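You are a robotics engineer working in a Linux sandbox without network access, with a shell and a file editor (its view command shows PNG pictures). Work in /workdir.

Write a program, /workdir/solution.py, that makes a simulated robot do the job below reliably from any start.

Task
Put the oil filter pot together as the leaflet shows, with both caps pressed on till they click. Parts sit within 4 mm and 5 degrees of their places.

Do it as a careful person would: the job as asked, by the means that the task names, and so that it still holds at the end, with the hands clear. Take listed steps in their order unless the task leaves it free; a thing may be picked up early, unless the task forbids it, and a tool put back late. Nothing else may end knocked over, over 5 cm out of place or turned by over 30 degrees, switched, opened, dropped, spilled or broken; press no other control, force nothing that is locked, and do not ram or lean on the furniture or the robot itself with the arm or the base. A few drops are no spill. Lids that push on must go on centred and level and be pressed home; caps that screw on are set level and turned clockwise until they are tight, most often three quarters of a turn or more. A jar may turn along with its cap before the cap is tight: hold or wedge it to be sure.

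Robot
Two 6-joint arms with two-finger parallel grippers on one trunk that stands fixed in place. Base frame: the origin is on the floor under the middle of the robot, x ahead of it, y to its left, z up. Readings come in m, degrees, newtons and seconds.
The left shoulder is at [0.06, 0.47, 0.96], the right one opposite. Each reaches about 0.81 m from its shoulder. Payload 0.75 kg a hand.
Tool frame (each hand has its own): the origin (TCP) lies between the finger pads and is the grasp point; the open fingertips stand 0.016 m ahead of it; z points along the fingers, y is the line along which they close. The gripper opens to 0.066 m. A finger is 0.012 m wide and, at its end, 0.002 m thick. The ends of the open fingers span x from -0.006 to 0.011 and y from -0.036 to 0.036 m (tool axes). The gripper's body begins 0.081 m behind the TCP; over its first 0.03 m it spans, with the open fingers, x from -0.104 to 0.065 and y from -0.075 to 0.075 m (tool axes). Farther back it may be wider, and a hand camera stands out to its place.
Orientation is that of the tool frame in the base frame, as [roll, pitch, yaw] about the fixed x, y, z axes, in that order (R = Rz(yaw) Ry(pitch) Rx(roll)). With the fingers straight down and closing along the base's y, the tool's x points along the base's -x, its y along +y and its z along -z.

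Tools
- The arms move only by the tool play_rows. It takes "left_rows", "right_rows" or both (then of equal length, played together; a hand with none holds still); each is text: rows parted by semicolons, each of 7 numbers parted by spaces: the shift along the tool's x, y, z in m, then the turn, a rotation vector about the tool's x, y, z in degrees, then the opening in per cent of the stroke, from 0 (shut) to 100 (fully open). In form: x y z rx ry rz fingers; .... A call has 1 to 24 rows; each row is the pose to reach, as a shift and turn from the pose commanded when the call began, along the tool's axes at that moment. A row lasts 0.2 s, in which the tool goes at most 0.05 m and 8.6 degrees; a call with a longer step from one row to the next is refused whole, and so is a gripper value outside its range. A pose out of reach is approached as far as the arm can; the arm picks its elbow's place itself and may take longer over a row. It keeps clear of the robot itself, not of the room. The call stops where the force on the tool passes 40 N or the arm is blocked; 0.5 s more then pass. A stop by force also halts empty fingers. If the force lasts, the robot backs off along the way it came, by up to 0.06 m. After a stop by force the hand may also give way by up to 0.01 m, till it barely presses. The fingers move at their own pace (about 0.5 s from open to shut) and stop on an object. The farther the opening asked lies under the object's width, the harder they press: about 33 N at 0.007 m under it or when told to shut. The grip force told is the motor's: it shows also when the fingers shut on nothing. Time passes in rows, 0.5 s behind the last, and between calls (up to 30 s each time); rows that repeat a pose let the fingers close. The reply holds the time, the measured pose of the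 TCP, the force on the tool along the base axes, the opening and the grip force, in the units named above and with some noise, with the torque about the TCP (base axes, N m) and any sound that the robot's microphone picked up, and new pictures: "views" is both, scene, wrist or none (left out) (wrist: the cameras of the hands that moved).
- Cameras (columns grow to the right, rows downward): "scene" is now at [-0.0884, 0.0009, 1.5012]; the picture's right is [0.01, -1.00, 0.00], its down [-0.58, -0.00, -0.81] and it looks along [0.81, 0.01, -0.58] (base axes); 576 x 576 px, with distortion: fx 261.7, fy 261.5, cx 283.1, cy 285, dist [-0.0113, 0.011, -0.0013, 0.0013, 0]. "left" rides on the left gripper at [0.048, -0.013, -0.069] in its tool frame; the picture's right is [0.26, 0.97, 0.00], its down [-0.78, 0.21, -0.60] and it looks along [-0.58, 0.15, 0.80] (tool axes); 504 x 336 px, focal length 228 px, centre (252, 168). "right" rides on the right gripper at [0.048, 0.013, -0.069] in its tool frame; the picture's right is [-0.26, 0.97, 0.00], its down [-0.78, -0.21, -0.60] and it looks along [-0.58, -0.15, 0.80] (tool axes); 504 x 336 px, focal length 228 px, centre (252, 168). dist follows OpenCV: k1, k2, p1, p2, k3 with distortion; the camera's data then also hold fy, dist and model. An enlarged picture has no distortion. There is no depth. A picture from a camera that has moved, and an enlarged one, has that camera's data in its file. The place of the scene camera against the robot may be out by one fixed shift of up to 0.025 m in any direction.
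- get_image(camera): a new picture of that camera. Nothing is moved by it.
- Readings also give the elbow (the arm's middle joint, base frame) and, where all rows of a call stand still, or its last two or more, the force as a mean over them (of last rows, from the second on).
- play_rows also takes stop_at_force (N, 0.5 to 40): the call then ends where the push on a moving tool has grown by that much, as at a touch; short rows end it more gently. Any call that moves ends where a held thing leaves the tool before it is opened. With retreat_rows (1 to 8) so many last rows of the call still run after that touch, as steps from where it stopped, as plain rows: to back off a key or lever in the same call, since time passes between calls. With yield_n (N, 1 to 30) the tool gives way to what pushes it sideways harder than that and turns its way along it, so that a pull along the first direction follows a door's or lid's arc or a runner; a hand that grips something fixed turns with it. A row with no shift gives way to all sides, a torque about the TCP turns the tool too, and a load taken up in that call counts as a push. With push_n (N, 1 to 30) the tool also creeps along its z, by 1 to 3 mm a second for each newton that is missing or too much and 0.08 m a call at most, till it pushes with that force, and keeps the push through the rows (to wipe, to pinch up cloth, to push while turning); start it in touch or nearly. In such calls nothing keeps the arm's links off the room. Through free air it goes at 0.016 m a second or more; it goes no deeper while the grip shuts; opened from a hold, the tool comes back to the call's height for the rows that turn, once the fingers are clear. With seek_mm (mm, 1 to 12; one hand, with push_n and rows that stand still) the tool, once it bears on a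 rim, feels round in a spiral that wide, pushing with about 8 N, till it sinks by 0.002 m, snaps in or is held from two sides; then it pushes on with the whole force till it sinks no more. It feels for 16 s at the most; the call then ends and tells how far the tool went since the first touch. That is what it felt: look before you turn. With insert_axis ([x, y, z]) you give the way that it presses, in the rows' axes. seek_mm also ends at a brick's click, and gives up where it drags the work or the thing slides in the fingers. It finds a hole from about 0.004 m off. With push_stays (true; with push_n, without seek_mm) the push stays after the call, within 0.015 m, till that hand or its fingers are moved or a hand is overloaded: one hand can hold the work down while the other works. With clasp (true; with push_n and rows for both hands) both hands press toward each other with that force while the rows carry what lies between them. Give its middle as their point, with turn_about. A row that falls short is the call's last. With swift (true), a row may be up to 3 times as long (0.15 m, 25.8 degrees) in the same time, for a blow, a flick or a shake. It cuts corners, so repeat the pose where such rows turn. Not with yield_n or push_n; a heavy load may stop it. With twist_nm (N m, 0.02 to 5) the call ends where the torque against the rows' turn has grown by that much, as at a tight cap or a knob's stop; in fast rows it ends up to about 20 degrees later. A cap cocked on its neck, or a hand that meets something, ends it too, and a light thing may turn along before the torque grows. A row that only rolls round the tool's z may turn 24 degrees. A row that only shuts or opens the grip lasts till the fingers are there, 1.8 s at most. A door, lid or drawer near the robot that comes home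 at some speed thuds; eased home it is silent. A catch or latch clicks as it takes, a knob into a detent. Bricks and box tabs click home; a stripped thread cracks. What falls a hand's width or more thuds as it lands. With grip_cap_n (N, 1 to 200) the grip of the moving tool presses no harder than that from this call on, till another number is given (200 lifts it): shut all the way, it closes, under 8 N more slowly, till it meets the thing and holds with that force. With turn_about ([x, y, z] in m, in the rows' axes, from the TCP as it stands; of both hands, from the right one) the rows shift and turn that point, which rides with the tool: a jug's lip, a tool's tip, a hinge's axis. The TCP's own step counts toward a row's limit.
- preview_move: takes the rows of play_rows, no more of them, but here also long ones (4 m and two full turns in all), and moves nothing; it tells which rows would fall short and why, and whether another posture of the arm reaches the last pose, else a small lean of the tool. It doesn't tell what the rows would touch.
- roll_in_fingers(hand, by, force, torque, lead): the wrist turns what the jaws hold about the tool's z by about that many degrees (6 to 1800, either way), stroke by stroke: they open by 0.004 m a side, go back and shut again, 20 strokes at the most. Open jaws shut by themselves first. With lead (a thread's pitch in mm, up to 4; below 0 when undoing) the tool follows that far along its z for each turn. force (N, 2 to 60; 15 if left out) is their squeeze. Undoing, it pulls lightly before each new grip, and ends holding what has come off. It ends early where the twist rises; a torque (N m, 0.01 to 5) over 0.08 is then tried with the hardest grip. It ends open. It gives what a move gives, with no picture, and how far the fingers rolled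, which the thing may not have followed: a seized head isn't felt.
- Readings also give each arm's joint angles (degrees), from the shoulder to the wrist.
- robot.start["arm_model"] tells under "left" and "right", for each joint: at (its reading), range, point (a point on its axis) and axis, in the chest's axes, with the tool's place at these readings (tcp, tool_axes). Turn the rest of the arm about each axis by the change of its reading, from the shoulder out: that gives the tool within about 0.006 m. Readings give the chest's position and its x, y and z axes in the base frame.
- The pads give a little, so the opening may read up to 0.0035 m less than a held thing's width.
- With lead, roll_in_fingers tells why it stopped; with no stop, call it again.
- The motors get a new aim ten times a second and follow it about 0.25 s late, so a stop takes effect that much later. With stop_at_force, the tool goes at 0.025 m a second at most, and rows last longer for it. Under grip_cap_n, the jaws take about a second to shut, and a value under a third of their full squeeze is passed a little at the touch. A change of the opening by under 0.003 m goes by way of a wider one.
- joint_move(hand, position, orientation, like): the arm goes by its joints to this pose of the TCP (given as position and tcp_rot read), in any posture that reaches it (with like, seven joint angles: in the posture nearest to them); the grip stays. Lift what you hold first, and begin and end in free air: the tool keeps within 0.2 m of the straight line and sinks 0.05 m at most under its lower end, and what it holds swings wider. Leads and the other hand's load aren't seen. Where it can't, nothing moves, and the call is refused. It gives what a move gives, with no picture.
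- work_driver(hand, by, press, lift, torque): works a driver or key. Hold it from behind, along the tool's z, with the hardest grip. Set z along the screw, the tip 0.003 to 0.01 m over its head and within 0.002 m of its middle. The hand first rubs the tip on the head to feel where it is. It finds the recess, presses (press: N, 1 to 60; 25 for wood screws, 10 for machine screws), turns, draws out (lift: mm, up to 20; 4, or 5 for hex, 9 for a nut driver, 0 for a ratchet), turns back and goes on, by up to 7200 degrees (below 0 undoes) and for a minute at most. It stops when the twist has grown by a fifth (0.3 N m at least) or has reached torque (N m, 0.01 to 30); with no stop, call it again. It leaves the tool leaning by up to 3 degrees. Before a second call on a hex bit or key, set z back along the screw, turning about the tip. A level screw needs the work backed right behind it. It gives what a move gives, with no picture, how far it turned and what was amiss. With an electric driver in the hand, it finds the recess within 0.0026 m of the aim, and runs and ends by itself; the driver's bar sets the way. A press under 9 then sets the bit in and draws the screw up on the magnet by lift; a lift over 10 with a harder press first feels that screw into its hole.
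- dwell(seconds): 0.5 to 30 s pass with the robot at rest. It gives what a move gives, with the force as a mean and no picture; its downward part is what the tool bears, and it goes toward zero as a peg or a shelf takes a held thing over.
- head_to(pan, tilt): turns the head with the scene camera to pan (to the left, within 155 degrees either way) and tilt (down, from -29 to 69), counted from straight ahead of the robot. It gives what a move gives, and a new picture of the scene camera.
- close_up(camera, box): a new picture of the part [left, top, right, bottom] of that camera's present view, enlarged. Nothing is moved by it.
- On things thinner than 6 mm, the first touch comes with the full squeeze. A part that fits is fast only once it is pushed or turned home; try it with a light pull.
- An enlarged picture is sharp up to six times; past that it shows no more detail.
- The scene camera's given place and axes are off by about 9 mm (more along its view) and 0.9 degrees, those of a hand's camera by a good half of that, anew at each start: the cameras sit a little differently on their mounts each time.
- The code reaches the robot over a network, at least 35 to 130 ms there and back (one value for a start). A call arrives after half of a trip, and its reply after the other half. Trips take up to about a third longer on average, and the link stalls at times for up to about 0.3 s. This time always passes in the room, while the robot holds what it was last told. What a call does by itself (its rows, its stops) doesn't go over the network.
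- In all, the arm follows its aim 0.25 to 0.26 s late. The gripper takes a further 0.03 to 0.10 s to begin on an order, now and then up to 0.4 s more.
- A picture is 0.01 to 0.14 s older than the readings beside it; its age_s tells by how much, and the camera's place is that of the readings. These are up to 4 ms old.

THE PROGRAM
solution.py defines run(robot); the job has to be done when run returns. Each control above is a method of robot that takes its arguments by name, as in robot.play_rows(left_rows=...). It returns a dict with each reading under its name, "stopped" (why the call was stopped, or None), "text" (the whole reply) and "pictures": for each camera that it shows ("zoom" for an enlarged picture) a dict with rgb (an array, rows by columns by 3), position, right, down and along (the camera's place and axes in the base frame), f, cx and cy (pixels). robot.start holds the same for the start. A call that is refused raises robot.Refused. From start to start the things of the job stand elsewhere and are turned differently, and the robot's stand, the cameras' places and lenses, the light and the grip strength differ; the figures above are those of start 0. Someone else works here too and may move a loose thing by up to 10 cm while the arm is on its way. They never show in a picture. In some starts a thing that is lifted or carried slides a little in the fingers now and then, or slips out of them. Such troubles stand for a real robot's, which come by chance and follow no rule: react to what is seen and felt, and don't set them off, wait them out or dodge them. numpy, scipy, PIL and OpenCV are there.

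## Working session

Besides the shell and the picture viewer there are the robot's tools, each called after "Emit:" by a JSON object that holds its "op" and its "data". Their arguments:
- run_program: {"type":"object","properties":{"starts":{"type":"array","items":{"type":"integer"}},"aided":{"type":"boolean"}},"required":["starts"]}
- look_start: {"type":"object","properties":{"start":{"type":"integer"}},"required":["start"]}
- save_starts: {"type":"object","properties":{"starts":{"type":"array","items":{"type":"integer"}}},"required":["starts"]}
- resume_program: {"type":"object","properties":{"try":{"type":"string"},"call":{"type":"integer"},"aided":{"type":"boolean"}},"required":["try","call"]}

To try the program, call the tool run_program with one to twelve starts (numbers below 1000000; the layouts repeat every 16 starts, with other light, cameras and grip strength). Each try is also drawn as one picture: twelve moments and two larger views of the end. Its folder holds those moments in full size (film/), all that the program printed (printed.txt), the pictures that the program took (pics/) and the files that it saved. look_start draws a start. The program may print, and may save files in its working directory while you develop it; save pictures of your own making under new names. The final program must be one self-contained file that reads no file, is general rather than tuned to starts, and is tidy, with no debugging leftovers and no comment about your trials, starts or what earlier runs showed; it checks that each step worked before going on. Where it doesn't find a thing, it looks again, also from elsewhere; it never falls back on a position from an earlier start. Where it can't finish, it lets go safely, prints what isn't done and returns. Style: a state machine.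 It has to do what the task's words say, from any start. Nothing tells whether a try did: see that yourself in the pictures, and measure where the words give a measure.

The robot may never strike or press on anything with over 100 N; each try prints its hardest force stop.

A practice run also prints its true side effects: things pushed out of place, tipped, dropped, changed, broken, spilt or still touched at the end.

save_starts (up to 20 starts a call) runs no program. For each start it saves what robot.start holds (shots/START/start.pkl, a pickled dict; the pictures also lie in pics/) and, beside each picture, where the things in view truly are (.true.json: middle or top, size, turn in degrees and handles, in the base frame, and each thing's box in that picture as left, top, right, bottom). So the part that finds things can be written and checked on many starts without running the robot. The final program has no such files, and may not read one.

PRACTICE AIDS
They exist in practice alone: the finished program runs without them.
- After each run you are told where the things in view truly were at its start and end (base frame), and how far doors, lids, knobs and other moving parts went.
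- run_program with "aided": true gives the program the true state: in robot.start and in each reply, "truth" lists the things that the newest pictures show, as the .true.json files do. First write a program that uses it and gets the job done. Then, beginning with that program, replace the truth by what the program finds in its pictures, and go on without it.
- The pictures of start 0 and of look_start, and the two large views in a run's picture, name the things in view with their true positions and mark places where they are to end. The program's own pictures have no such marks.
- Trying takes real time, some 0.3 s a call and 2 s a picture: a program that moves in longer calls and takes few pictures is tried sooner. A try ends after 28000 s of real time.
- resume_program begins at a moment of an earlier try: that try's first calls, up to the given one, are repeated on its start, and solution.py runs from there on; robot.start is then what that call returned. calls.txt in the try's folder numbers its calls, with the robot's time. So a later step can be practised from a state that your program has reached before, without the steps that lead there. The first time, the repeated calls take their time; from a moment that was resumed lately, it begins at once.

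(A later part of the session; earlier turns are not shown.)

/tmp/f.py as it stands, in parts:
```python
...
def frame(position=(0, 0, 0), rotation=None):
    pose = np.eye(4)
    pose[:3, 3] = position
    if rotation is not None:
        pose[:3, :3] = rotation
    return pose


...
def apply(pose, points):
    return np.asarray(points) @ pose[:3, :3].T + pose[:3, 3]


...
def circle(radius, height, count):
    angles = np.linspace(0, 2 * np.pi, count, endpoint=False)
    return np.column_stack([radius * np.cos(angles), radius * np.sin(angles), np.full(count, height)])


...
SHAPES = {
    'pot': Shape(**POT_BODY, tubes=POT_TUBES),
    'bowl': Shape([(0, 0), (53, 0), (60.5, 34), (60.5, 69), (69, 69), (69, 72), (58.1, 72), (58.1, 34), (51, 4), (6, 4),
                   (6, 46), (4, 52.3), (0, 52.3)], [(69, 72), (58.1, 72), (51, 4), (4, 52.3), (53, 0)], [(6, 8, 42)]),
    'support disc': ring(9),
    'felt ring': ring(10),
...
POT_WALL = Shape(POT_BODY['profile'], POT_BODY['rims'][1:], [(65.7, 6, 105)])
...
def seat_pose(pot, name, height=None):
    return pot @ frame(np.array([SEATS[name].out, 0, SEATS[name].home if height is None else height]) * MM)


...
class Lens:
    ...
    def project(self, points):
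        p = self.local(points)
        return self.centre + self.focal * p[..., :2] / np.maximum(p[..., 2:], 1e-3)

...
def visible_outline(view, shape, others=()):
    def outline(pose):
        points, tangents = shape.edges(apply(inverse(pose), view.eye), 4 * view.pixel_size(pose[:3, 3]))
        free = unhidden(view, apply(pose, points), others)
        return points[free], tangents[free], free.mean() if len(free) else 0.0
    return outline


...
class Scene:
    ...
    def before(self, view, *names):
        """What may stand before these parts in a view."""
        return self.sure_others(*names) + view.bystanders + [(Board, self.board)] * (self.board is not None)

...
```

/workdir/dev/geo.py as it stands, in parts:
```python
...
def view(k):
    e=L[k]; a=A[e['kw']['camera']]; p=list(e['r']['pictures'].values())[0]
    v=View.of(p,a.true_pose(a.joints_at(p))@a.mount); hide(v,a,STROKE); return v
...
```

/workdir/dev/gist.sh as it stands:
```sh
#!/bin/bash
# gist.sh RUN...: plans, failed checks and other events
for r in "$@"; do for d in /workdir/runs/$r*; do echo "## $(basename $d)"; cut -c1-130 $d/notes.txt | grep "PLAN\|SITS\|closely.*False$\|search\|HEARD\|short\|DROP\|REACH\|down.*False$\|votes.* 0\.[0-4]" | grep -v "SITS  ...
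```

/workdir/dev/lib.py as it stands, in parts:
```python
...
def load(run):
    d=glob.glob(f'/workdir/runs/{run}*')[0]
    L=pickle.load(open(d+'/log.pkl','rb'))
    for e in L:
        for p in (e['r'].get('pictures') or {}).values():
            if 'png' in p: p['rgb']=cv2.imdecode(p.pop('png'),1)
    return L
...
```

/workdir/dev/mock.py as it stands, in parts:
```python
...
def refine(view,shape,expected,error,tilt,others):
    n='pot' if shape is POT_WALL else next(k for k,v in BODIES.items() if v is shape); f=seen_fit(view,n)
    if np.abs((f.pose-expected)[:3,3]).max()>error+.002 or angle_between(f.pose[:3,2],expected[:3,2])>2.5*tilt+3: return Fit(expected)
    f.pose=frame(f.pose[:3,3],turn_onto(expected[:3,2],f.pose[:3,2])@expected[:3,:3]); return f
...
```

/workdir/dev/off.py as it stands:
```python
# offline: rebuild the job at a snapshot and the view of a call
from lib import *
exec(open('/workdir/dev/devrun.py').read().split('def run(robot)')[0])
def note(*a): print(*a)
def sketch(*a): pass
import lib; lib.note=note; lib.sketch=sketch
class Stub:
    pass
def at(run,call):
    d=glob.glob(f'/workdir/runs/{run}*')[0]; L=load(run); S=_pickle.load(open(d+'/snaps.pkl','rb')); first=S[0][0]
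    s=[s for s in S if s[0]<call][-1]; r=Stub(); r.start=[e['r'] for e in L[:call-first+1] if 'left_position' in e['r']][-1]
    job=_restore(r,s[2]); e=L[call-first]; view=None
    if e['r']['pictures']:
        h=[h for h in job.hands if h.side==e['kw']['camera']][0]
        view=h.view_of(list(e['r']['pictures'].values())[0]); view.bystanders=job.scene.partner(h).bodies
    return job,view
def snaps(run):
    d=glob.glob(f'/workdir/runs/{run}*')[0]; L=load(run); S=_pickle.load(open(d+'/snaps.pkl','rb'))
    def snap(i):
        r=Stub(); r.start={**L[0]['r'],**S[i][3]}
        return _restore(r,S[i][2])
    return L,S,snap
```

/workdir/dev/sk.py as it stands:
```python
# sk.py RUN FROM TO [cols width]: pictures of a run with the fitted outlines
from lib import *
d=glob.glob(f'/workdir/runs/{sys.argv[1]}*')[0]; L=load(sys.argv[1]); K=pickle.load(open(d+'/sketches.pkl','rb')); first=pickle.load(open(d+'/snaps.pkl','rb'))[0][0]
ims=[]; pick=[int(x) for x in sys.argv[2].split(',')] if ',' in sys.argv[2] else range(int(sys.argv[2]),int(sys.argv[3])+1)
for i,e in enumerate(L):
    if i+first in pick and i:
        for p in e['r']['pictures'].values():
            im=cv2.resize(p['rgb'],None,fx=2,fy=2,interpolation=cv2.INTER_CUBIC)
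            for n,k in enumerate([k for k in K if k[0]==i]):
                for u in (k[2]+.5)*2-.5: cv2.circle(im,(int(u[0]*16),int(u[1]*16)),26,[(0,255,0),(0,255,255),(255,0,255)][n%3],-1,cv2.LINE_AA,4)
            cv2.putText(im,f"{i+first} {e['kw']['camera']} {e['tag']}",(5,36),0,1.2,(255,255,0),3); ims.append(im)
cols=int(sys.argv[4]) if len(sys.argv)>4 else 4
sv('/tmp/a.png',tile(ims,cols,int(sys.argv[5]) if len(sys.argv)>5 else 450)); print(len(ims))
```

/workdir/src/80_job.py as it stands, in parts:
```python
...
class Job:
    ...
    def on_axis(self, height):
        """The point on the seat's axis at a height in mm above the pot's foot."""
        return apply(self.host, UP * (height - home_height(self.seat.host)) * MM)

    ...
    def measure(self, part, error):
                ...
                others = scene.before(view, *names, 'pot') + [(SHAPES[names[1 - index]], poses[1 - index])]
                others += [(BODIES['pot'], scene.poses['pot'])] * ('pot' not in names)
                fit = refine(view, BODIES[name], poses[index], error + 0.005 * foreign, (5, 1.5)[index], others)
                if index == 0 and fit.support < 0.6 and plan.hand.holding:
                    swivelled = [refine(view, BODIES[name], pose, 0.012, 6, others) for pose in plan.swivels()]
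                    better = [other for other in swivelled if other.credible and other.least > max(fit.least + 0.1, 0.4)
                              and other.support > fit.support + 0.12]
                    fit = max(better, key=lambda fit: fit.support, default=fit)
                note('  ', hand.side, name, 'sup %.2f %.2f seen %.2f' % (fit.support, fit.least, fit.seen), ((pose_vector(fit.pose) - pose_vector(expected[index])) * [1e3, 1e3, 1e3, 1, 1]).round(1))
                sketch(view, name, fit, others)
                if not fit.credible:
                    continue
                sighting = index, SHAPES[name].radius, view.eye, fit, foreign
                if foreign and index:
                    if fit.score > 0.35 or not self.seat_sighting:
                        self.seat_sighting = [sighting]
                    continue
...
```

Emit:
{"op": "run_program", "data": {"starts": [38,44,46,47,48,49,51,52,55,57]}}

```text
start 38: the program ran to its end; ended at 501 s after 278 calls; force stops 0; side effects: none; picture: runs/040_start38/film.png
truly, at the start (base frame, m): oil filter pot middle [0.467, 0.122, 0.988], turned -89.0 degrees; filter bowl middle [0.4, 0.531, 0.962], turned -94.0 degrees; support disc middle [0.355, 0.051, 0.93], turned 168.0 degrees; felt filter ring middle [0.535, 0.396, 0.931], turned 124.0 degrees; charcoal cartridge middle [0.527, 0.531, 0.935], turned -21.0 degrees; mesh strainer middle [0.457, -0.094, 0.941], turned -89.0 degrees; oil pot lid middle [0.461, -0.266, 0.951], turned -89.0 degrees; clamp cap middle [0.563, 0.322, 0.927], turned 120.0 degrees; spout cap middle [0.376, 0.379, 0.935], turned 42.0 degrees; oil pot leaflet middle [0.46, -0.616, 1.047], turned -94.0 degrees; oil pot board middle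 [0.452, 0.124, 0.92], turned -89.0 degrees; sheet of paper towel middle [0.655, -0.46, 0.914], its own corners [[0.58, -0.32, 0.914], [0.58, -0.6, 0.914], [0.73, -0.6, 0.914], [0.73, -0.32, 0.915]], 100% lying open; tongs middle [0.65, 0.245, 0.929], turned -86.0 degrees
truly, at the end (base frame, m): oil filter pot middle [0.467, 0.122, 0.988], turned -88.0 degrees; filter bowl middle [0.468, 0.123, 1.018], turned -131.0 degrees; mesh strainer middle [0.469, 0.122, 1.055], turned -147.0 degrees; oil pot lid middle [0.469, 0.122, 1.075], turned -76.0 degrees; spout cap middle [0.463, 0.228, 1.038], turned -146.0 degrees; oil pot leaflet middle [0.46, -0.616, 1.047], turned -94.0 degrees
truly, parts that move: utensil drawer slides from 0 (shut) to 380 (open) mm: 0 at the start, 0 to 0 on the way, 0 at the end; middle drawer slides from 0 (shut) to 380 (open) mm: 0 at the start, 0 to 0 on the way, 0 at the end; narrow drawer slides from 0 (shut) to 380 (open) mm: 0 at the start, 0 to 0 on the way, 0 at the end
Done: all parts are in place, and both caps have clicked.

start 44: the program ran to its end; ended at 402 s after 228 calls; force stops 0; side effects: none; picture: runs/040_start44/film.png
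truly, at the start (base frame, m): oil filter pot middle [0.392, 0.09, 0.988], turned -167.0 degrees; filter bowl middle [0.419, 0.542, 0.962], turned 176.0 degrees; support disc middle [0.497, 0.223, 0.93], turned 81.0 degrees; felt filter ring middle [0.445, 0.385, 0.931], turned -90.0 degrees; charcoal cartridge middle [0.306, 0.394, 0.935], turned 37.0 degrees; mesh strainer middle [0.437, -0.1, 0.941], turned 97.0 degrees; oil pot lid middle [0.401, -0.261, 0.951], turned 87.0 degrees; clamp cap middle [0.523, 0.313, 0.921], turned -77.0 degrees; spout cap middle [0.51, 0.394, 0.923], turned -94.0 degrees; oil pot leaflet middle [0.411, -0.603, 1.047], turned -86.0 degrees; oil pot board middle [0.395, 0.12, 0.92], turned -90.0 degrees; sheet of paper towel middle [0.605, -0.46, 0.914], its own corners [[0.53, -0.32, 0.914], [0.53, -0.6, 0.914], [0.68, -0.6, 0.914], [0.68, -0.32, 0.915]], 100% lying open; tongs middle [0.6, 0.245, 0.929], turned -86.0 degrees; deep fryer heat dial middle [0.698, -0.565, 1.004], turned to 270.0 degrees (shut 270.0, open 0.0); corner drawer middle [0.477, -0.609, 0.772], slid to 0.0 (shut 0.0, open 0.38)
truly, at the end (base frame, m): oil filter pot middle [0.392, 0.09, 0.988], turned -168.0 degrees; filter bowl middle [0.394, 0.091, 1.018], turned -71.0 degrees; mesh strainer middle [0.394, 0.09, 1.055], turned 149.0 degrees; oil pot lid middle [0.394, 0.089, 1.075], turned 138.0 degrees; spout cap middle [0.496, 0.112, 1.038], turned 169.0 degrees; oil pot leaflet middle [0.411, -0.603, 1.047], turned -86.0 degrees
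truly, parts that move: deep fryer heat dial turns from 270 (shut) to 0 (open) degrees: 270 at the start, 270 to 270 on the way, 270 at the end; corner drawer slides from 0 (shut) to 380 (open) mm: 0 at the start, 0 to 0 on the way, 0 at the end; utensil drawer slides from 0 (shut) to 380 (open) mm: 0 at the start, 0 to 0 on the way, 0 at the end; middle drawer slides from 0 (shut) to 380 (open) mm: 0 at the start, 0 to 0 on the way, 0 at the end
Done: all parts are in place, and both caps have clicked.

start 46: the program ran to its end; ended at 418 s after 248 calls; force stops 0; side effects: none; picture: runs/040_start46/film.png
truly, at the start (base frame, m): oil filter pot middle [0.454, -0.022, 0.988], turned -90.0 degrees; filter bowl middle [0.502, 0.381, 0.962], turned 78.0 degrees; support disc middle [0.39, 0.155, 0.93], turned -90.0 degrees; felt filter ring middle [0.551, 0.229, 0.927], turned 156.0 degrees; charcoal cartridge middle [0.39, 0.245, 0.935], turned -90.0 degrees; mesh strainer middle [0.437, -0.238, 0.941], turned -90.0 degrees; oil pot lid middle [0.469, -0.422, 0.951], turned -81.0 degrees; clamp cap middle [0.37, 0.308, 0.933], turned 77.0 degrees; spout cap middle [0.557, 0.152, 0.923], turned 63.0 degrees; oil pot board middle [0.439, -0.02, 0.92], turned -90.0 degrees
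truly, at the end (base frame, m): oil filter pot middle [0.404, 0.026, 0.988], turned -115.0 degrees; filter bowl middle [0.403, 0.03, 1.018], turned 23.0 degrees; mesh strainer middle [0.404, 0.031, 1.055], turned -26.0 degrees; oil pot lid middle [0.405, 0.032, 1.075], turned -16.0 degrees; spout cap middle [0.449, 0.122, 1.038], turned -3.0 degrees
truly, parts that move: utensil drawer slides from 0 (shut) to 380 (open) mm: 0 at the start, 0 to 0 on the way, 0 at the end; middle drawer slides from 0 (shut) to 380 (open) mm: 0 at the start, 0 to 0 on the way, 0 at the end
Done: all parts are in place, and both caps have clicked.

start 47: the program ran to its end; ended at 489 s after 267 calls; force stops 0; side effects: none; picture: runs/040_start47/film.png
truly, at the start (base frame, m): oil filter pot middle [0.46, 0.118, 0.988], turned -90.0 degrees; filter bowl middle [0.475, 0.581, 0.962], turned -180.0 degrees; support disc middle [0.352, 0.251, 0.93], turned -179.0 degrees; felt filter ring middle [0.53, 0.354, 0.931], turned -176.0 degrees; charcoal cartridge middle [0.361, 0.388, 0.935], turned -100.0 degrees; mesh strainer middle [0.445, -0.098, 0.941], turned -90.0 degrees; oil pot lid middle [0.445, -0.27, 0.951], turned -90.0 degrees; spout cap middle [0.356, 0.098, 0.935], turned -17.0 degrees; oil pot leaflet middle [0.462, -0.603, 1.047], turned -92.0 degrees; oil pot board middle [0.445, 0.12, 0.92], turned -90.0 degrees; tongs middle [0.65, 0.245, 0.929], turned -86.0 degrees; sheet of paper towel middle [0.655, -0.46, 0.914], its own corners [[0.58, -0.32, 0.914], [0.58, -0.6, 0.914], [0.73, -0.6, 0.914], [0.73, -0.32, 0.915]], 100% lying open
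truly, at the end (base frame, m): oil filter pot middle [0.402, 0.242, 0.988], turned -89.0 degrees; filter bowl middle [0.402, 0.243, 1.018], turned -90.0 degrees; mesh strainer middle [0.401, 0.242, 1.055], turned -150.0 degrees; oil pot lid middle [0.402, 0.243, 1.075], turned -110.0 degrees; spout cap middle [0.401, 0.348, 1.038], turned 164.0 degrees; oil pot leaflet middle [0.462, -0.603, 1.047], turned -92.0 degrees
truly, parts that move: utensil drawer slides from 0 (shut) to 380 (open) mm: 0 at the start, 0 to 0 on the way, 0 at the end; middle drawer slides from 0 (shut) to 380 (open) mm: 0 at the start, 0 to 0 on the way, 0 at the end; narrow drawer slides from 0 (shut) to 380 (open) mm: 0 at the start, 0 to 0 on the way, 0 at the end
Done: all parts are in place, and both caps have clicked.

start 48: the program ran to its end; ended at 542 s after 300 calls; force stops 0; side effects: none; picture: runs/040_start48/film.png
truly, at the start (base frame, m): oil filter pot middle [0.51, -0.032, 0.988], turned -90.0 degrees; filter bowl middle [0.512, 0.418, 0.962], turned -85.0 degrees; support disc middle [0.463, 0.207, 0.93], turned 103.0 degrees; felt filter ring middle [0.607, 0.266, 0.927], turned 147.0 degrees; charcoal cartridge middle [0.426, 0.288, 0.935], turned -113.0 degrees; mesh strainer middle [0.487, -0.264, 0.941], turned -175.0 degrees; oil pot lid middle [0.532, -0.431, 0.951], turned 97.0 degrees; clamp cap middle [0.622, 0.096, 0.921], turned 101.0 degrees; spout cap middle [0.383, 0.111, 0.923], turned 38.0 degrees; oil pot leaflet middle [0.494, -0.757, 1.047], turned -93.0 degrees; oil pot board middle [0.495, -0.03, 0.92], turned -90.0 degrees
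truly, at the end (base frame, m): oil filter pot middle [0.456, 0.035, 0.988], turned -94.0 degrees; filter bowl middle [0.458, 0.037, 1.018], turned -128.0 degrees; charcoal cartridge middle [0.458, 0.036, 1.014], turned -179.0 degrees; mesh strainer middle [0.457, 0.037, 1.055], turned -120.0 degrees; oil pot lid middle [0.456, 0.037, 1.075], turned -118.0 degrees; spout cap middle [0.463, 0.141, 1.038], turned -76.0 degrees
truly, parts that move: utensil drawer slides from 0 (shut) to 380 (open) mm: 0 at the start, 0 to 0 on the way, 0 at the end; middle drawer slides from 0 (shut) to 380 (open) mm: 0 at the start, 0 to 0 on the way, 0 at the end; narrow drawer slides from 0 (shut) to 380 (open) mm: 0 at the start, 0 to 0 on the way, 0 at the end
Done: all parts are in place, and both caps have clicked.

start 49: the program ran to its end; ended at 435 s after 246 calls; force stops 0; side effects: none; picture: runs/040_start49/film.png
truly, at the start (base frame, m): oil filter pot middle [0.46, 0.018, 0.988], turned -90.0 degrees; filter bowl middle [0.39, 0.444, 0.962], turned 106.0 degrees; support disc middle [0.36, 0.183, 0.93], turned -38.0 degrees; felt filter ring middle [0.53, 0.341, 0.931], turned -104.0 degrees; charcoal cartridge middle [0.539, 0.431, 0.935], turned -116.0 degrees; mesh strainer middle [0.42, -0.205, 0.941], turned -101.0 degrees; oil pot lid middle [0.44, -0.405, 0.951], turned -92.0 degrees; clamp cap middle [0.533, 0.211, 0.933], turned -34.0 degrees; spout cap middle [0.568, 0.133, 0.923], turned -140.0 degrees; oil pot leaflet middle [0.454, -0.705, 1.047], turned -90.0 degrees; oil pot board middle [0.445, 0.02, 0.92], turned -90.0 degrees; tongs middle [0.65, 0.145, 0.929], turned -86.0 degrees; sheet of paper towel middle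 [0.655, -0.56, 0.914], its own corners [[0.58, -0.42, 0.914], [0.58, -0.7, 0.914], [0.73, -0.7, 0.914], [0.73, -0.42, 0.915]], 100% lying open
truly, at the end (base frame, m): oil filter pot middle [0.405, 0.042, 0.988], turned -116.0 degrees; filter bowl middle [0.405, 0.043, 1.018], turned 52.0 degrees; mesh strainer middle [0.406, 0.043, 1.055], turned -33.0 degrees; oil pot lid middle [0.406, 0.043, 1.075], turned 65.0 degrees; spout cap middle [0.452, 0.137, 1.038], turned 117.0 degrees
truly, parts that move: utensil drawer slides from 0 (shut) to 380 (open) mm: 0 at the start, 0 to 0 on the way, 0 at the end; middle drawer slides from 0 (shut) to 380 (open) mm: 0 at the start, 0 to 0 on the way, 0 at the end; narrow drawer slides from 0 (shut) to 380 (open) mm: 0 at the start, 0 to 0 on the way, 0 at the end
Done: all parts are in place, and both caps have clicked.

start 51: the program ran to its end; ended at 403 s after 105 calls; force stops 0; side effects: none; picture: runs/040_start51/film.png
truly, at the start (base frame, m): oil filter pot middle [0.46, 0.118, 0.988], turned -90.0 degrees; filter bowl middle [0.457, 0.583, 0.962], turned 7.0 degrees; support disc middle [0.387, 0.393, 0.93], turned -96.0 degrees; felt filter ring middle [0.517, 0.447, 0.931], turned -177.0 degrees; charcoal cartridge middle [0.564, 0.368, 0.93], turned -61.0 degrees; mesh strainer middle [0.445, -0.098, 0.941], turned -90.0 degrees; oil pot lid middle [0.404, -0.284, 0.951], turned 107.0 degrees; clamp cap middle [0.452, 0.444, 0.933], turned -113.0 degrees; spout cap middle [0.346, 0.196, 0.935], turned -52.0 degrees; oil pot leaflet middle [0.447, -0.607, 1.047], turned -87.0 degrees; oil pot board middle [0.445, 0.12, 0.92], turned -90.0 degrees; tongs middle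 [0.65, 0.245, 0.929], turned -86.0 degrees; sheet of paper towel middle [0.655, -0.46, 0.914], its own corners [[0.58, -0.32, 0.914], [0.58, -0.6, 0.914], [0.73, -0.6, 0.914], [0.73, -0.32, 0.915]], 100% lying open
truly, at the end (base frame, m): oil filter pot middle [0.46, 0.117, 0.988], turned -90.0 degrees; filter bowl middle [0.462, 0.118, 1.032], turned -36.0 degrees; support disc middle [0.387, 0.393, 0.93], turned -96.0 degrees; felt filter ring middle [0.517, 0.447, 0.931], turned -177.0 degrees; charcoal cartridge middle [0.564, 0.368, 0.93], turned -61.0 degrees; mesh strainer middle [0.445, -0.098, 0.941], turned -90.0 degrees; oil pot lid middle [0.404, -0.284, 0.951], turned 107.0 degrees; clamp cap middle [0.452, 0.444, 0.933], turned -113.0 degrees; spout cap middle [0.346, 0.196, 0.935], turned -52.0 degrees; oil pot leaflet middle [0.447, -0.607, 1.047], turned -87.0 degrees
truly, parts that move: utensil drawer slides from 0 (shut) to 380 (open) mm: 0 at the start, 0 to 0 on the way, 0 at the end; middle drawer slides from 0 (shut) to 380 (open) mm: 0 at the start, 0 to 0 on the way, 0 at the end; narrow drawer slides from 0 (shut) to 380 (open) mm: 0 at the start, 0 to 0 on the way, 0 at the end
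solution.py:526: RuntimeWarning: Mean of empty slice.
  scores.append(maps.take(offsets + v * int(self.size[0]) + u).mean(1))
  ret = um.true_divide(
Trouble: the bowl isn't to be found.
Not done: bowl, support disc, felt ring, cartridge, clamp cap, strainer, lid, spout cap not in place.

start 52: the program ran to its end; ended at 466 s after 263 calls; force stops 0; side effects: none; picture: runs/040_start52/film.png
truly, at the start (base frame, m): oil filter pot middle [0.47, 0.072, 0.988], turned -89.0 degrees; filter bowl middle [0.433, 0.485, 0.962], turned 95.0 degrees; support disc middle [0.569, 0.251, 0.926], turned -92.0 degrees; felt filter ring middle [0.522, 0.348, 0.931], turned -152.0 degrees; charcoal cartridge middle [0.458, 0.257, 0.935], turned 89.0 degrees; mesh strainer middle [0.405, -0.144, 0.941], turned -96.0 degrees; oil pot lid middle [0.464, -0.316, 0.951], turned -89.0 degrees; spout cap middle [0.361, 0.073, 0.935], turned -88.0 degrees; oil pot leaflet middle [0.469, -0.652, 1.047], turned -92.0 degrees; oil pot board middle [0.455, 0.074, 0.92], turned -89.0 degrees; sheet of paper towel middle [0.655, -0.51, 0.914], its own corners [[0.58, -0.37, 0.914], [0.58, -0.65, 0.914], [0.73, -0.65, 0.914], [0.73, -0.37, 0.915]], 100% lying open
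truly, at the end (base frame, m): oil filter pot middle [0.47, 0.071, 0.988], turned -89.0 degrees; filter bowl middle [0.471, 0.073, 1.018], turned 38.0 degrees; mesh strainer middle [0.471, 0.072, 1.055], turned -124.0 degrees; oil pot lid middle [0.47, 0.072, 1.075], turned -58.0 degrees; spout cap middle [0.468, 0.178, 1.038], turned -176.0 degrees
truly, parts that move: utensil drawer slides from 0 (shut) to 380 (open) mm: 0 at the start, 0 to 0 on the way, 0 at the end; middle drawer slides from 0 (shut) to 380 (open) mm: 0 at the start, 0 to 0 on the way, 0 at the end
Done: all parts are in place, and both caps have clicked.

start 55: the program ran to its end; ended at 431 s after 268 calls; force stops 0; side effects: none; picture: runs/040_start55/film.png
truly, at the start (base frame, m): oil filter pot middle [0.483, 0.007, 0.988], turned 44.0 degrees; filter bowl middle [0.562, 0.39, 0.962], turned 1.0 degrees; support disc middle [0.428, 0.384, 0.93], turned -16.0 degrees; felt filter ring middle [0.546, 0.272, 0.931], turned -173.0 degrees; charcoal cartridge middle [0.426, 0.277, 0.935], turned 20.0 degrees; mesh strainer middle [0.508, -0.219, 0.941], turned -90.0 degrees; oil pot lid middle [0.492, -0.403, 0.951], turned -14.0 degrees; clamp cap middle [0.442, 0.189, 0.933], turned -170.0 degrees; spout cap middle [0.507, 0.17, 0.935], turned -163.0 degrees; oil pot leaflet middle [0.51, -0.742, 1.047], turned -89.0 degrees; oil pot board middle [0.509, -0.001, 0.92], turned -90.0 degrees
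truly, at the end (base frame, m): oil filter pot middle [0.473, 0.051, 0.988], turned 16.0 degrees; filter bowl middle [0.472, 0.048, 1.018], turned -44.0 degrees; support disc middle [0.472, 0.048, 0.99], turned 91.0 degrees; felt filter ring middle [0.472, 0.048, 1.0], turned 174.0 degrees; charcoal cartridge middle [0.472, 0.049, 1.014], turned 37.0 degrees; mesh strainer middle [0.471, 0.049, 1.055], turned -45.0 degrees; oil pot lid middle [0.47, 0.05, 1.075], turned 123.0 degrees; clamp cap middle [0.472, 0.048, 1.031], turned -155.0 degrees; spout cap middle [0.37, 0.021, 1.038], turned -137.0 degrees
truly, parts that move: utensil drawer slides from 0 (shut) to 380 (open) mm: 0 at the start, 0 to 0 on the way, 0 at the end; middle drawer slides from 0 (shut) to 380 (open) mm: 0 at the start, 0 to 0 on the way, 0 at the end; narrow drawer slides from 0 (shut) to 380 (open) mm: 0 at the start, 0 to 0 on the way, 0 at the end
Done: all parts are in place, and both caps have clicked.

start 57: the program ran to its end; ended at 462 s after 244 calls; force stops 0; side effects: none; picture: runs/040_start57/film.png
truly, at the start (base frame, m): oil filter pot middle [0.41, 0.118, 0.988], turned -90.0 degrees; filter bowl middle [0.43, 0.575, 0.962], turned 39.0 degrees; support disc middle [0.311, 0.319, 0.93], turned -17.0 degrees; felt filter ring middle [0.522, 0.121, 0.919], turned -171.0 degrees; charcoal cartridge middle [0.302, 0.087, 0.935], turned 6.0 degrees; mesh strainer middle [0.395, -0.098, 0.941], turned -90.0 degrees; oil pot lid middle [0.369, -0.293, 0.951], turned 172.0 degrees; clamp cap middle [0.398, 0.41, 0.933], turned -128.0 degrees; spout cap middle [0.509, 0.381, 0.923], turned -118.0 degrees; oil pot leaflet middle [0.403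, -0.603, 1.047], turned -95.0 degrees; oil pot board middle [0.395, 0.12, 0.92], turned -90.0 degrees; sheet of paper towel middle [0.605, -0.46, 0.914], its own corners [[0.53, -0.32, 0.914], [0.53, -0.6, 0.914], [0.68, -0.6, 0.914], [0.68, -0.32, 0.915]], 100% lying open; tongs middle [0.6, 0.245, 0.929], turned -86.0 degrees; deep fryer heat dial middle [0.698, -0.565, 1.004], turned to 270.0 degrees (shut 270.0, open 0.0); corner drawer middle [0.477, -0.609, 0.772], slid to 0.0 (shut 0.0, open 0.38)
truly, at the end (base frame, m): oil filter pot middle [0.356, 0.198, 0.988], turned -93.0 degrees; filter bowl middle [0.355, 0.2, 1.018], turned 126.0 degrees; charcoal cartridge middle [0.354, 0.2, 1.014], turned -157.0 degrees; mesh strainer middle [0.356, 0.2, 1.055], turned -172.0 degrees; oil pot lid middle [0.356, 0.2, 1.075], turned -140.0 degrees; clamp cap middle [0.355, 0.2, 1.031], turned -80.0 degrees; spout cap middle [0.361, 0.304, 1.038], turned -30.0 degrees; oil pot leaflet middle [0.403, -0.603, 1.047], turned -95.0 degrees
truly, parts that move: deep fryer heat dial turns from 270 (shut) to 0 (open) degrees: 270 at the start, 270 to 270 on the way, 270 at the end; corner drawer slides from 0 (shut) to 380 (open) mm: 0 at the start, 0 to 0 on the way, 0 at the end; utensil drawer slides from 0 (shut) to 380 (open) mm: 0 at the start, 0 to 0 on the way, 0 at the end; middle drawer slides from 0 (shut) to 380 (open) mm: 0 at the start, 0 to 0 on the way, 0 at the end
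Done: all parts are in place, and both caps have clicked.
```

```bash
cd /workdir; dev/gist.sh 040; awk '$1>=25' runs/040_start51/notes.txt | cut -c1-200 | head -120
```

```text
## 040_start38
25 bowl L 2.0/20 ;46 support disc L 4.4/15 ;59 DROPPED support disc ;61 search support disc R 0.63 0.86 ;64 support disc L 4.3/15 ;72 DROPPED support disc ;74 search support disc R 0.74 0.96 ;76 support disc L 3.7/15 ;94 felt ring L 3.4/15 ;112 cartridge L 3.6/15 ;126 cartridge L RELAY 3.8/6 ;131 cartridge L 3.3/15 ;148 clamp cap L 2.1/15 ;172 strainer L 4.6/40 ;198 lid R RELAY 3.5/10 ;211 lid L 2.3/30 ;251 spout cap L 0.6/0 ;
## 040_start44
25 bowl L 1.7/10 ;48 support disc L 4.4/15 ;66 felt ring L 3.8/10 ;85 cartridge L 3.0/5 ;106 clamp cap L 1.2/5 ;127 strainer R 4.3/45 ;152 lid R 5.4/50 ;186 spout cap L 4.6/35 ;
## 040_start46
25 pot R RELAY 1.9/30 ;36 search pot R 0.74 0.91 ;41 bowl L 3.6/25 ;43 closely L bowl False;45 closely L bowl False;45 search bowl L 0.78 0.81 ;47 bowl L 3.6/25 ;69 support disc L 4.6/20 ;89 felt ring L 4.1/20 ;109 cartridge L 4.6/20 ;129 clamp cap L 2.2/15 ;153 strainer R 2.8/35 ;178 lid R 3.7/40 ;210 spout cap L 1.6/15 ;
## 040_start47
25 support disc L RELAY 4.6/0 ;38 pot L RELAY 0.2/10 ;50 search pot L 0.69 0.91 ;55 bowl L 0.3/0 ;79 support disc L 3.4/5 ;97 felt ring L 2.9/5 ;116 cartridge L 3.6/15 ;135 clamp cap L 2.6/20 ;138 closely L clamp cap False;140 closely L clamp cap False;140 search clamp cap L 0.72 0.57 ;142 clamp cap L 1.9/20 ;162 strainer L 3.9/40 ;191 lid R RELAY 2.8/15 ;203 lid L 1.4/20 ;206 lid L 1.1/15 ;239 spout cap L 1.3/10 ;
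## 040_start48
45 pot R RELAY 4.3/35 ;55 search pot R 0.7 0.94 ;60 bowl L 5.8/30 ;82 support disc L 5.1/25 ;100 felt ring L 5.7/30 ;120 cartridge L 4.7/25 ;138 cartridge L RELAY 9/45 ;143 cartridge L 4.8/25 ;145 closely L cartridge False;147 closely L cartridge False;147 search cartridge L 0.82 0.78 ;148 search cartridge L 0.74 0.84 ;151 cartridge L 4.8/25 ;171 clamp cap L 4.9/30 ;197 strainer R 5.3/40 ;222 lid R 6.1/45 ;259 spout cap L 4.6/40 ;
## 040_start49
25 votes spout cap 9 0.36;25 pot L RELAY 1.4/25 ;37 search pot L 0.71 0.96 ;42 bowl L 2.8/20 ;65 support disc L 3.6/15 ;87 felt ring L 3.5/15 ;108 cartridge L 3.9/15 ;129 clamp cap L 1.2/15 ;149 strainer R 3.5/40 ;174 lid R 4.5/40 ;207 spout cap L 1.9/20 ;
## 040_start51
25 votes cartridge 9 0.48;25 bowl L 2.3/20 ;57 SITS bowl False False;57 search bowl L 0.48 0.75 ;60 closely L bowl False;60 search bowl L 0.4 0.69 ;62 search bowl R 0.37 0.63 ;63 search bowl L 0.59 0.93 ;66 search bowl R 0.57 0.88 ;68 search bowl L 0.69 0.84 ;70 search bowl R 0.64 0.94 ;72 search bowl L 0.35 0.4 ;74 search bowl L 0.66 0.69 ;76 search bowl R 0.69 0.8 ;78 search bowl R 0.66 0.8 ;80 search bowl L 0.65 0.89 ;82 search bowl R 0.65 0.78 ;85 closely R bowl False;85 search bowl L 0.59 0.81 ;88 closely L bowl False;89 closely L bowl False;89 search bowl R 0.3 0.62 ;92 closely R bowl False;93 closely R bowl False;93 search bowl L 0.63 0.88 ;95 search bowl L 0.68 0.85 ;97 search bowl R 0.61 0.92 ;99 search bowl R 0.65 0.93 ;101 search bowl R 0.67 0.95 ;
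## 040_start52
25 bowl L 4.9/30 ;47 support disc L 5.1/25 ;67 felt ring L 5.2/25 ;87 cartridge L 4.9/25 ;107 clamp cap R RELAY 6.3/25 ;123 clamp cap L 3.8/30 ;148 strainer L 4.7/40 ;171 lid R 6.7/55 ;202 SITS lid False False;202 lid L 3.0/35 ;229 spout cap L 2.2/20 ;
## 040_start55
25 pot L RELAY 2.8/30 ;41 search pot L 0.72 0.97 ;46 bowl L 6.6/30 ;68 support disc L 5.2/25 ;89 felt ring L 5.2/25 ;107 cartridge L 5.6/25 ;127 clamp cap L 2.9/25 ;151 strainer R 5.2/50 ;183 lid R 7.1/50 ;236 spout cap L 2.5/20 ;
## 040_start57
25 pot L RELAY 0.1/0 ;38 search pot L 0.71 0.89 ;44 bowl L 0.3/0 ;66 support disc L 5.3/25 ;86 felt ring L 3.6/15 ;105 cartridge L 4.8/25 ;127 clamp cap L 0.7/0 ;151 strainer L 3.7/30 ;177 lid R RELAY 2.7/15 ;190 lid L 1.1/15 ;194 lid L 1.1/15 ;218 spout cap L 0.8/0 ;
25 spout 90 1.0 0.05
25 votes support disc 4 1.17
25 votes felt ring 5 1.02
25 votes cartridge 9 0.48
25 votes clamp cap 4 1.75
25 votes spout cap 5 1.14
25 {'strainer': [452.0, -106.0, 926.0], 'pot': [468.0, 113.0, 926.0], 'lid': [410.0, -292.0, 926.0], 'bowl': [464.0, 576.0, 926.0], 'support disc': [394.0, 388.0, 928.0], 'felt ring': [524.0, 441.0, 9
25 == CHOOSE 206s cpu 53
25 PLAN bowl left True 2.3 lean 20 [468. 113. 982.]
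25 == APPROACH 207s cpu 55
25 go left 1 9
27 closely left bowl [ 2.6  5.7  0.1  0.1 -0.5]
27 == GRASP 248s cpu 56
34 down False [-0.7 -0.6 -0. ] 0.0112 True
34 lift [12. 29.]
35 == CARRY 271s cpu 56
35 go left 2 6
36 face right True
36 == ALIGN 282s cpu 56
37    left bowl sup 0.61 0.52 seen 0.28 [ 2.4 -0.8 -1.6 -0.2 -1.3]
37    left pot sup 0.00 0.00 seen 0.00 [0. 0. 0. 0. 0.]
38    right bowl sup 0.64 0.57 seen 0.80 [ 3.8 -2.4  2.8  0.3  0.1]
38    right pot sup 0.68 0.60 seen 0.79 [-1.4 -4.3  2.6  0.2  0.5]
38 measured [0, 0, 1] [ 16.3 -20.7   0.1] 149.5 2.1
41    left bowl sup 0.58 0.53 seen 0.28 [ 0.1 -0.2  0.1 -0.1  0.2]
41    left pot sup 0.00 0.00 seen 0.00 [0. 0. 0. 0. 0.]
42    right bowl sup 0.63 0.50 seen 0.79 [2.3 3.7 4.3 0.8 1.2]
42    right pot sup 0.71 0.63 seen 0.66 [-0.5 -0.8  3.5 -0.3  0.4]
42 measured [0, 0, 1] [-3.2 -2.6 -0. ] 128.5 1.1
43 nudged [ 0.4 -2.   0. ] 128.4
44    left bowl sup 0.61 0.52 seen 0.29 [ 0.1  0.  -0.1 -0.2 -0.2]
44    left pot sup 0.00 0.00 seen 0.00 [0. 0. 0. 0. 0.]
45    right bowl sup 0.62 0.50 seen 0.80 [1.8 1.7 4.1 0.3 0.8]
45    right pot sup 0.67 0.62 seen 0.65 [0.8 3.9 3.9 0.1 0.4]
45 measured [0, 0, 1] [ 0.5 -0.3  0. ] 128.4 1.9
45 == INSERT 323s cpu 60
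46 inserted True 70.4 56.5 [-0.3, 0.5, 1.0] [-2.4 -0.8 -0. ] False
47 inserted True 70.0 56.5 [-2.0, 1.5, -3.8] [-2.  -1.5 -0. ] False
48 inserted True 69.6 56.5 [-4.7, 3.2, -5.2] [-2.3 -1.3 -0. ] False
49 inserted True 69.3 56.5 [-2.8, 2.1, -4.2] [-2.2 -1.3 -0. ] False
50 inserted True 69.1 56.5 [-1.9, 1.2, 0.4] [-3.3 -0.6 -0. ] False
50 == RELEASE 367s cpu 60
52 == INSPECT 376s cpu 60
54    left bowl sup 0.29 0.25 seen 0.59 [10.  -2.6 -2.4 -1.1 -4.9]
54    left pot sup 0.00 0.00 seen 0.00 [0. 0. 0. 0. 0.]
55    right bowl sup 0.24 0.20 seen 0.83 [-1.3  4.   0.8  0.6 -0.2]
55    right pot sup 0.57 0.38 seen 0.41 [0.2 3.8 3.1 0.9 1. ]
55 measured [1] [ 0.6  0.6 -0. ] 54.6 0.5
55 face left True
55 go left 1 21
57    left bowl sup 0.14 0.14 seen 0.90 [ 0.6  4.4  0.9 -0.3 -0.2]
57    left pot sup 0.76 0.67 seen 0.06 [-3.2  4.3  0.   0.4  0.7]
57 measured [] [ 0.6  0.6 -0. ] 54.6 0.5
57 SITS bowl False False
57 == CHOOSE 393s cpu 62
57 == SEARCH 393s cpu 62
57 search bowl left 0.48 0.75 [0.46 0.1  1.  ]
57 go left 1 21
60 closely left bowl False
60 search bowl left 0.4 0.69 [0.46 0.07 1.  ]
60 go left 1 21
62 search bowl right 0.37 0.63 [0.49 0.1  1.  ]
63 search bowl left 0.59 0.93 [0.43 0.34 1.  ]
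63 go left 1 21
66 search bowl right 0.57 0.88 [ 0.4  -0.23  1.  ]
66 go right 1 21
68 search bowl left 0.69 0.84 [0.52 0.57 1.  ]
68 go left 1 21
70 search bowl right 0.64 0.94 [ 0.55 -0.35  1.  ]
70 go right 1 21
72 search bowl left 0.35 0.4 [0.49 0.1  1.  ]
72 go left 1 10
74 search bowl left 0.66 0.69 [0.35 0.55 0.99]
74 go left 1 5
76 search bowl right 0.69 0.8 [ 0.6  -0.11  0.99]
76 go right 1 4
78 search bowl right 0.66 0.8 [ 0.33 -0.08  1.  ]
78 go right 1 4
80 search bowl left 0.65 0.89 [0.58 0.34 1.  ]
80 go left 1 21
82 search bowl right 0.65 0.78 [ 0.33 -0.38  1.  ]
82 go right 1 20
85 closely right bowl False
85 search bowl left 0.59 0.81 [0.33 0.19 0.99]
85 go left 1 21
88 closely left bowl False
89 closely left bowl False
89 search bowl right 0.3 0.62 [0.49 0.1  1.  ]
89 go right 1 7
92 closely right bowl False
93 closely right bowl False
93 search bowl left 0.63 0.88 [0.35 0.4  1.  ]
93 go left 1 21
95 search bowl left 0.68 0.85 [0.55 0.55 1.  ]
95 go left 1 21
97 search bowl right 0.61 0.92 [ 0.55 -0.35  1.  ]
97 go right 1 3
99 search bowl right 0.65 0.93 [ 0.55 -0.14  1.  ]
99 go right 1 3
101 search bowl right 0.67 0.95 [ 0.33 -0.08  1.  ]
101 go right 1 21
103 == GIVE_UP 1003s cpu 278
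103 == WITHDRAW 1003s cpu 278
103 go left 1 21
104 go right 1 21
105 END the bowl isn't to be found
```

```bash
cd /workdir && grep "ECC" runs/040*/notes.txt | cut -c10-170
```

```text
start38/notes.txt:193 ECC strainer [-0.  0. -0.] [(0.88, 0.79, 0.82), (0.72, 0.07, 0.54)] [-0.33 -0.78  0.54]
start38/notes.txt:246 ECC lid [ 0.1 -0.2 -0. ] [(0.7, 0.62, 0.94), (0.72, 0.11, 0.52)] [-0.55 -0.65  0.52]
start44/notes.txt:147 ECC strainer [-0.5  0.9 -0.4] [(0.84, 0.81, 0.77), (0.92, 0.87, 0.47)] [-0.13  0.71  0.7 ]
start44/notes.txt:181 ECC lid [-0.1  0.9 -0.3] [(0.51, 0.47, 0.87), (0.92, 0.87, 0.46)] [-0.14  0.72  0.68]
start46/notes.txt:173 ECC strainer [-0.2 -1.2 -0.5] [(0.84, 0.83, 0.75), (0.7, 0.37, 0.47)] [-0.1   0.71  0.7 ]
start46/notes.txt:205 ECC lid [-0.1 -0.1 -0. ] [(0.75, 0.69, 0.91), (0.72, 0.19, 0.51)] [-0.1   0.73  0.68]
start47/notes.txt:181 ECC strainer [-1.4 -1.5 -1.6] [(0.75, 0.71, 0.88), (0.74, 0.53, 1.0)] [-0.33 -0.78  0.52]
start47/notes.txt:183 ECC strainer [-0.1 -1.9 -1.6] [(0.73, 0.7, 0.88), (0.72, 0.51, 1.0)] [-0.33 -0.78  0.53]
start47/notes.txt:185 ECC strainer [-0.3 -1.9 -1.8] [(0.73, 0.68, 0.88), (0.74, 0.52, 1.0)] [-0.33 -0.78  0.53]
start47/notes.txt:230 ECC lid [ 1.   2.3 -0. ] [(0.69, 0.6, 0.95), (0.7, 0.65, 0.42)] [-0.37 -0.84  0.39]
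start47/notes.txt:232 ECC lid [ 0.5  1.8 -0. ] [(0.67, 0.59, 0.95), (0.69, 0.62, 0.42)] [-0.37 -0.84  0.39]
start47/notes.txt:234 ECC lid [ 0.3  1.1 -0. ] [(0.67, 0.61, 0.95), (0.69, 0.63, 0.43)] [-0.37 -0.84  0.39]
start48/notes.txt:215 ECC strainer [-1.4  0.5 -0.7] [(0.8, 0.76, 0.82), (0.79, 0.78, 0.44)] [-0.12  0.82  0.56]
start48/notes.txt:217 ECC strainer [-0.3  0.4 -0.6] [(0.76, 0.7, 0.82), (0.75, 0.74, 0.44)] [-0.12  0.82  0.56]
start48/notes.txt:252 ECC lid [-1.5 -1.3 -0.4] [(0.75, 0.69, 0.92), (0.75, 0.74, 0.43)] [-0.12  0.84  0.54]
start48/notes.txt:254 ECC lid [ 0.5 -0.5 -0.1] [(0.74, 0.67, 0.92), (0.79, 0.71, 0.43)] [-0.12  0.84  0.54]
start49/notes.txt:169 ECC strainer [ 0.6  0.9 -0. ] [(0.73, 0.66, 0.79), (0.87, 0.29, 0.51)] [-0.1   0.71  0.7 ]
start49/notes.txt:202 ECC lid [ 0.5  0.2 -0. ] [(0.72, 0.67, 0.91), (0.83, 0.27, 0.51)] [-0.1   0.73  0.68]
start52/notes.txt:166 ECC strainer [-0.  -0.1 -0. ] [(0.86, 0.81, 0.8), (0.69, 0.13, 0.66)] [-0.32 -0.77  0.55]
start52/notes.txt:191 ECC lid [-0.6  4.4 -1.5] [(0.8, 0.77, 0.87), (0.74, 0.43, 0.84)] [-0.32  0.68  0.66]
start52/notes.txt:193 ECC lid [-0.7  3.3 -1.8] [(0.81, 0.8, 0.87), (0.75, 0.43, 0.84)] [-0.32  0.68  0.66]
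start52/notes.txt:195 ECC lid [-1.   0.3 -2. ] [(0.81, 0.77, 0.89), (0.74, 0.43, 0.84)] [-0.32  0.68  0.66]
start52/notes.txt:222 ECC lid [-1.6 -0.9 -1.7] [(0.77, 0.73, 0.91), (0.65, 0.59, 0.6)] [-0.53 -0.66  0.53]
start52/notes.txt:224 ECC lid [-0.7 -0.4 -1.4] [(0.8, 0.76, 0.91), (0.61, 0.57, 0.61)] [-0.53 -0.66  0.53]
start55/notes.txt:173 ECC strainer [-2.2  1.5 -0.3] [(0.84, 0.81, 0.8), (0.73, 0.71, 0.47)] [-0.1   0.83  0.54]
start55/notes.txt:175 ECC strainer [-2.1  1.2  0. ] [(0.83, 0.82, 0.8), (0.75, 0.62, 0.44)] [-0.1   0.83  0.54]
start55/notes.txt:177 ECC strainer [-2.   1.1  0. ] [(0.84, 0.83, 0.8), (0.74, 0.67, 0.47)] [-0.1   0.83  0.54]
start55/notes.txt:231 ECC lid [-0.   0.5 -0.3] [(0.77, 0.7, 0.93), (0.76, 0.76, 0.46)] [-0.1   0.85  0.52]
start57/notes.txt:172 ECC strainer [-0.3 -0.2 -0. ] [(0.83, 0.79, 0.78), (0.7, 0.15, 0.48)] [-0.34 -0.75  0.57]
start57/notes.txt:213 ECC lid [-0.2 -0.1 -0. ] [(0.75, 0.67, 0.9), (0.77, 0.66, 0.46)] [-0.34 -0.76  0.55]
```

```bash
cd /workdir/dev && export OMP_NUM_THREADS=1 OPENBLAS_NUM_THREADS=1 && python3 sk.py 040_start51 44,45,54,55,57,60 0 3 600; python3 - <<'P'
from lib import *
L=load('040_start51'); 
for c in range(43,54):
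    e=L[c]; r=e['r']
    print(c,e['tag'],r.get('left_position'),r.get('left_tcp_rot'),r.get('left_ft_force'),r.get('left_finger_gap'),r.get('stopped'),r.get('heard'))
P
```

```text
6
43 ALIGN [0.4612, 0.1178, 1.101] [-179.3, 18.2, 138.3] [1.1, -2.6, -2.7] 0.0112 None None
44 ALIGN None None None None None None
45 ALIGN None None None None None None
46 INSERT [0.4636, 0.1183, 1.0426] [-179.4, 19.7, 138.7] [-0.3, 0.5, 1.0] 0.0112 stopped in row 19 (left hand): the force on the tool changed by as much as was asked; the commanded pose now lies on the row's line, as far along as the tool got None
47 INSERT [0.4632, 0.119, 1.0422] [-179.4, 19.7, 138.7] [-2.0, 1.5, -3.8] 0.0112 stopped in row 3 (left hand): the force on the tool changed by as much as was asked; the commanded pose now lies on the row's line, as far along as the tool got None
48 INSERT [0.4635, 0.1188, 1.0418] [-179.4, 19.7, 138.8] [-4.7, 3.2, -5.2] 0.0112 stopped in row 4 (left hand): the force on the tool changed by as much as was asked; the commanded pose now lies on the row's line, as far along as the tool got None
49 INSERT [0.4634, 0.1188, 1.0415] [-179.4, 19.7, 138.8] [-2.8, 2.1, -4.2] 0.0112 stopped in row 4 (left hand): the force on the tool changed by as much as was asked; the commanded pose now lies on the row's line, as far along as the tool got None
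50 INSERT [0.4641, 0.1185, 1.0412] [-179.4, 20.5, 138.8] [-1.9, 1.2, 0.4] 0.0112 stopped in row 5 (left hand): the force on the tool changed by as much as was asked; the commanded pose now lies on the row's line, as far along as the tool got None
51 RELEASE [0.4641, 0.1185, 1.0413] [-179.4, 20.5, 138.8] [-2.0, 1.6, -1.0] 0.0302 None None
52 RELEASE [0.4671, 0.1161, 1.1192] [-179.4, 19.6, 138.6] [-5.8, 5.5, -5.8] 0.0302 None None
53 INSPECT [0.4671, 0.1162, 1.1191] [-179.4, 19.7, 138.6] [1.4, -2.0, 0.9] 0.0659 None None
```

View /tmp/a.png

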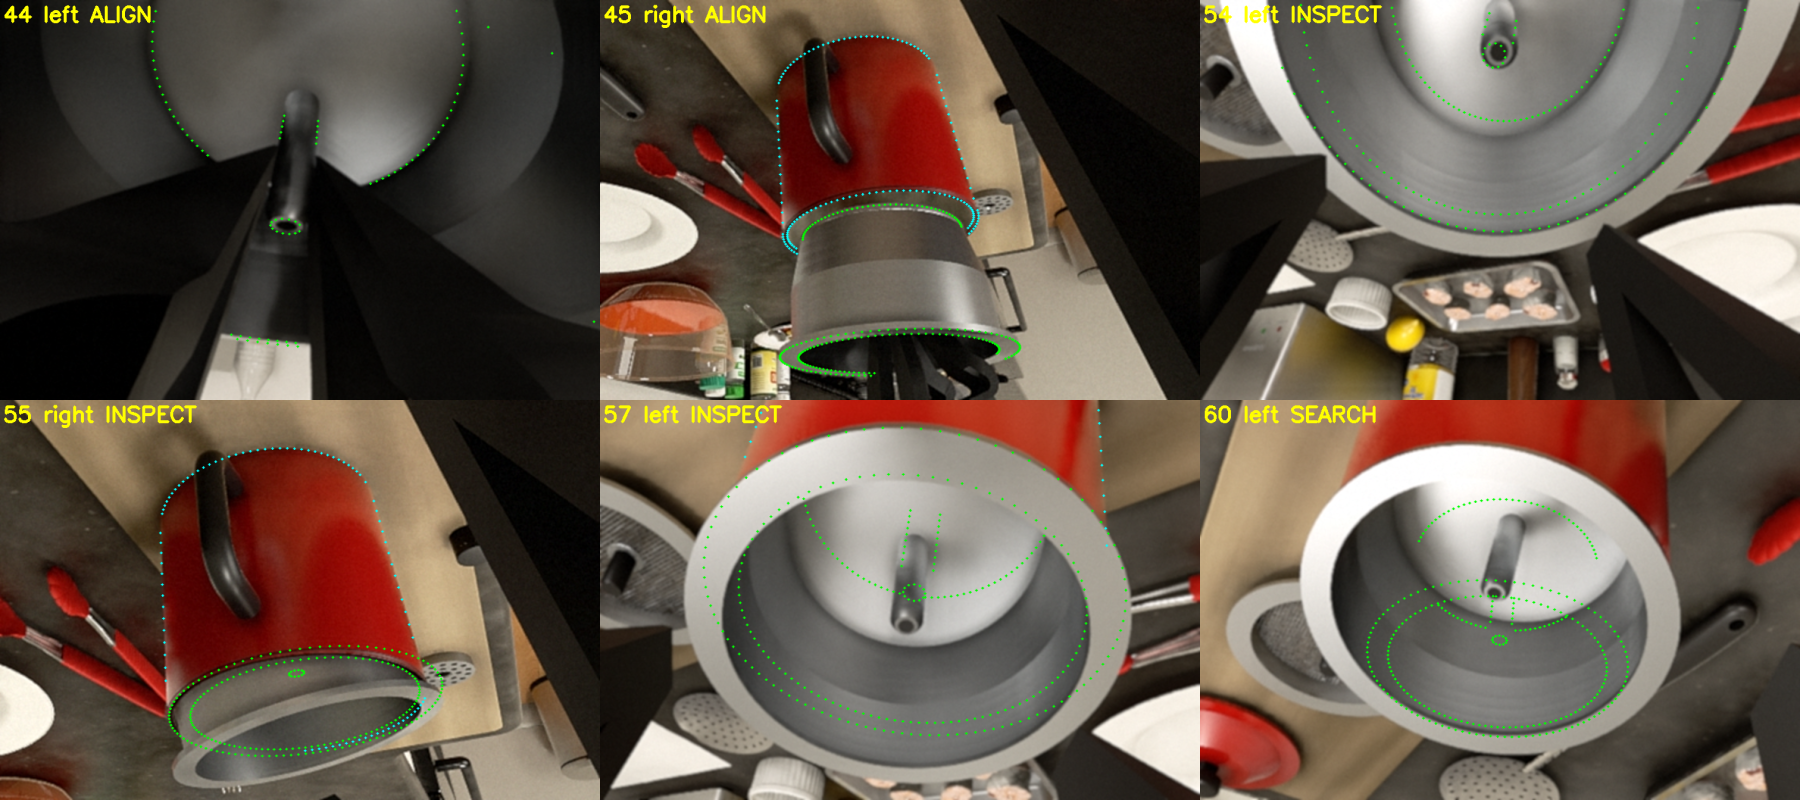

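```bash
cd /workdir/dev && export OMP_NUM_THREADS=1 OPENBLAS_NUM_THREADS=1 && cat > eccv.py <<'P'
from off import *
import off,lib
def note(*a): pass
lib.note=note
ims=[]
for a in sys.argv[1:]:
    run,c=a.split(':'); c=int(c); job,view=at(run,c); name=job.plan.name; scene=job.scene
    pot=frame(job.on_axis(0),job.host[:3,:3]); home=seat_pose(pot,name); others=scene.before(view,'pot',name,*scene.fitted)
    f=refine(view,POT_WALL,pot,.009,1.5,others+[(SHAPES[name],home)]); g=refine(view,SHAPES[name],home,.009,2,others)
    im=cv2.resize(view.rgb,None,fx=2,fy=2,interpolation=cv2.INTER_CUBIC); im=(255*(im/255.)**.7).astype(np.uint8)
    for sh,ft,o,col in((POT_WALL,f,others+[(SHAPES[name],home)],(0,255,255)),(SHAPES[name],g,others,(0,255,0))):
        for p in view.project(apply(ft.pose,visible_outline(view,sh,o)(ft.pose)[0])): cv2.circle(im,tuple(int(x) for x in 2*p+1),1,col,-1)
    cv2.putText(im,a+' %.2f %.2f'%(f.support,f.least),(5,20),0,.7,(255,255,0),2); ims.append(cv2.resize(im,(756,504),interpolation=cv2.INTER_AREA))
while len(ims)%2: ims.append(ims[0]*0)
cv2.imwrite('/tmp/a.png',np.vstack([np.hstack(ims[i:i+2]) for i in range(0,len(ims),2)])[...,::-1])
P
python3 eccv.py 040_start46:205 040_start38:246 040_start52:191 040_start47:183 040_start57:172 040_start52:222
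```

```text
(no output)
```

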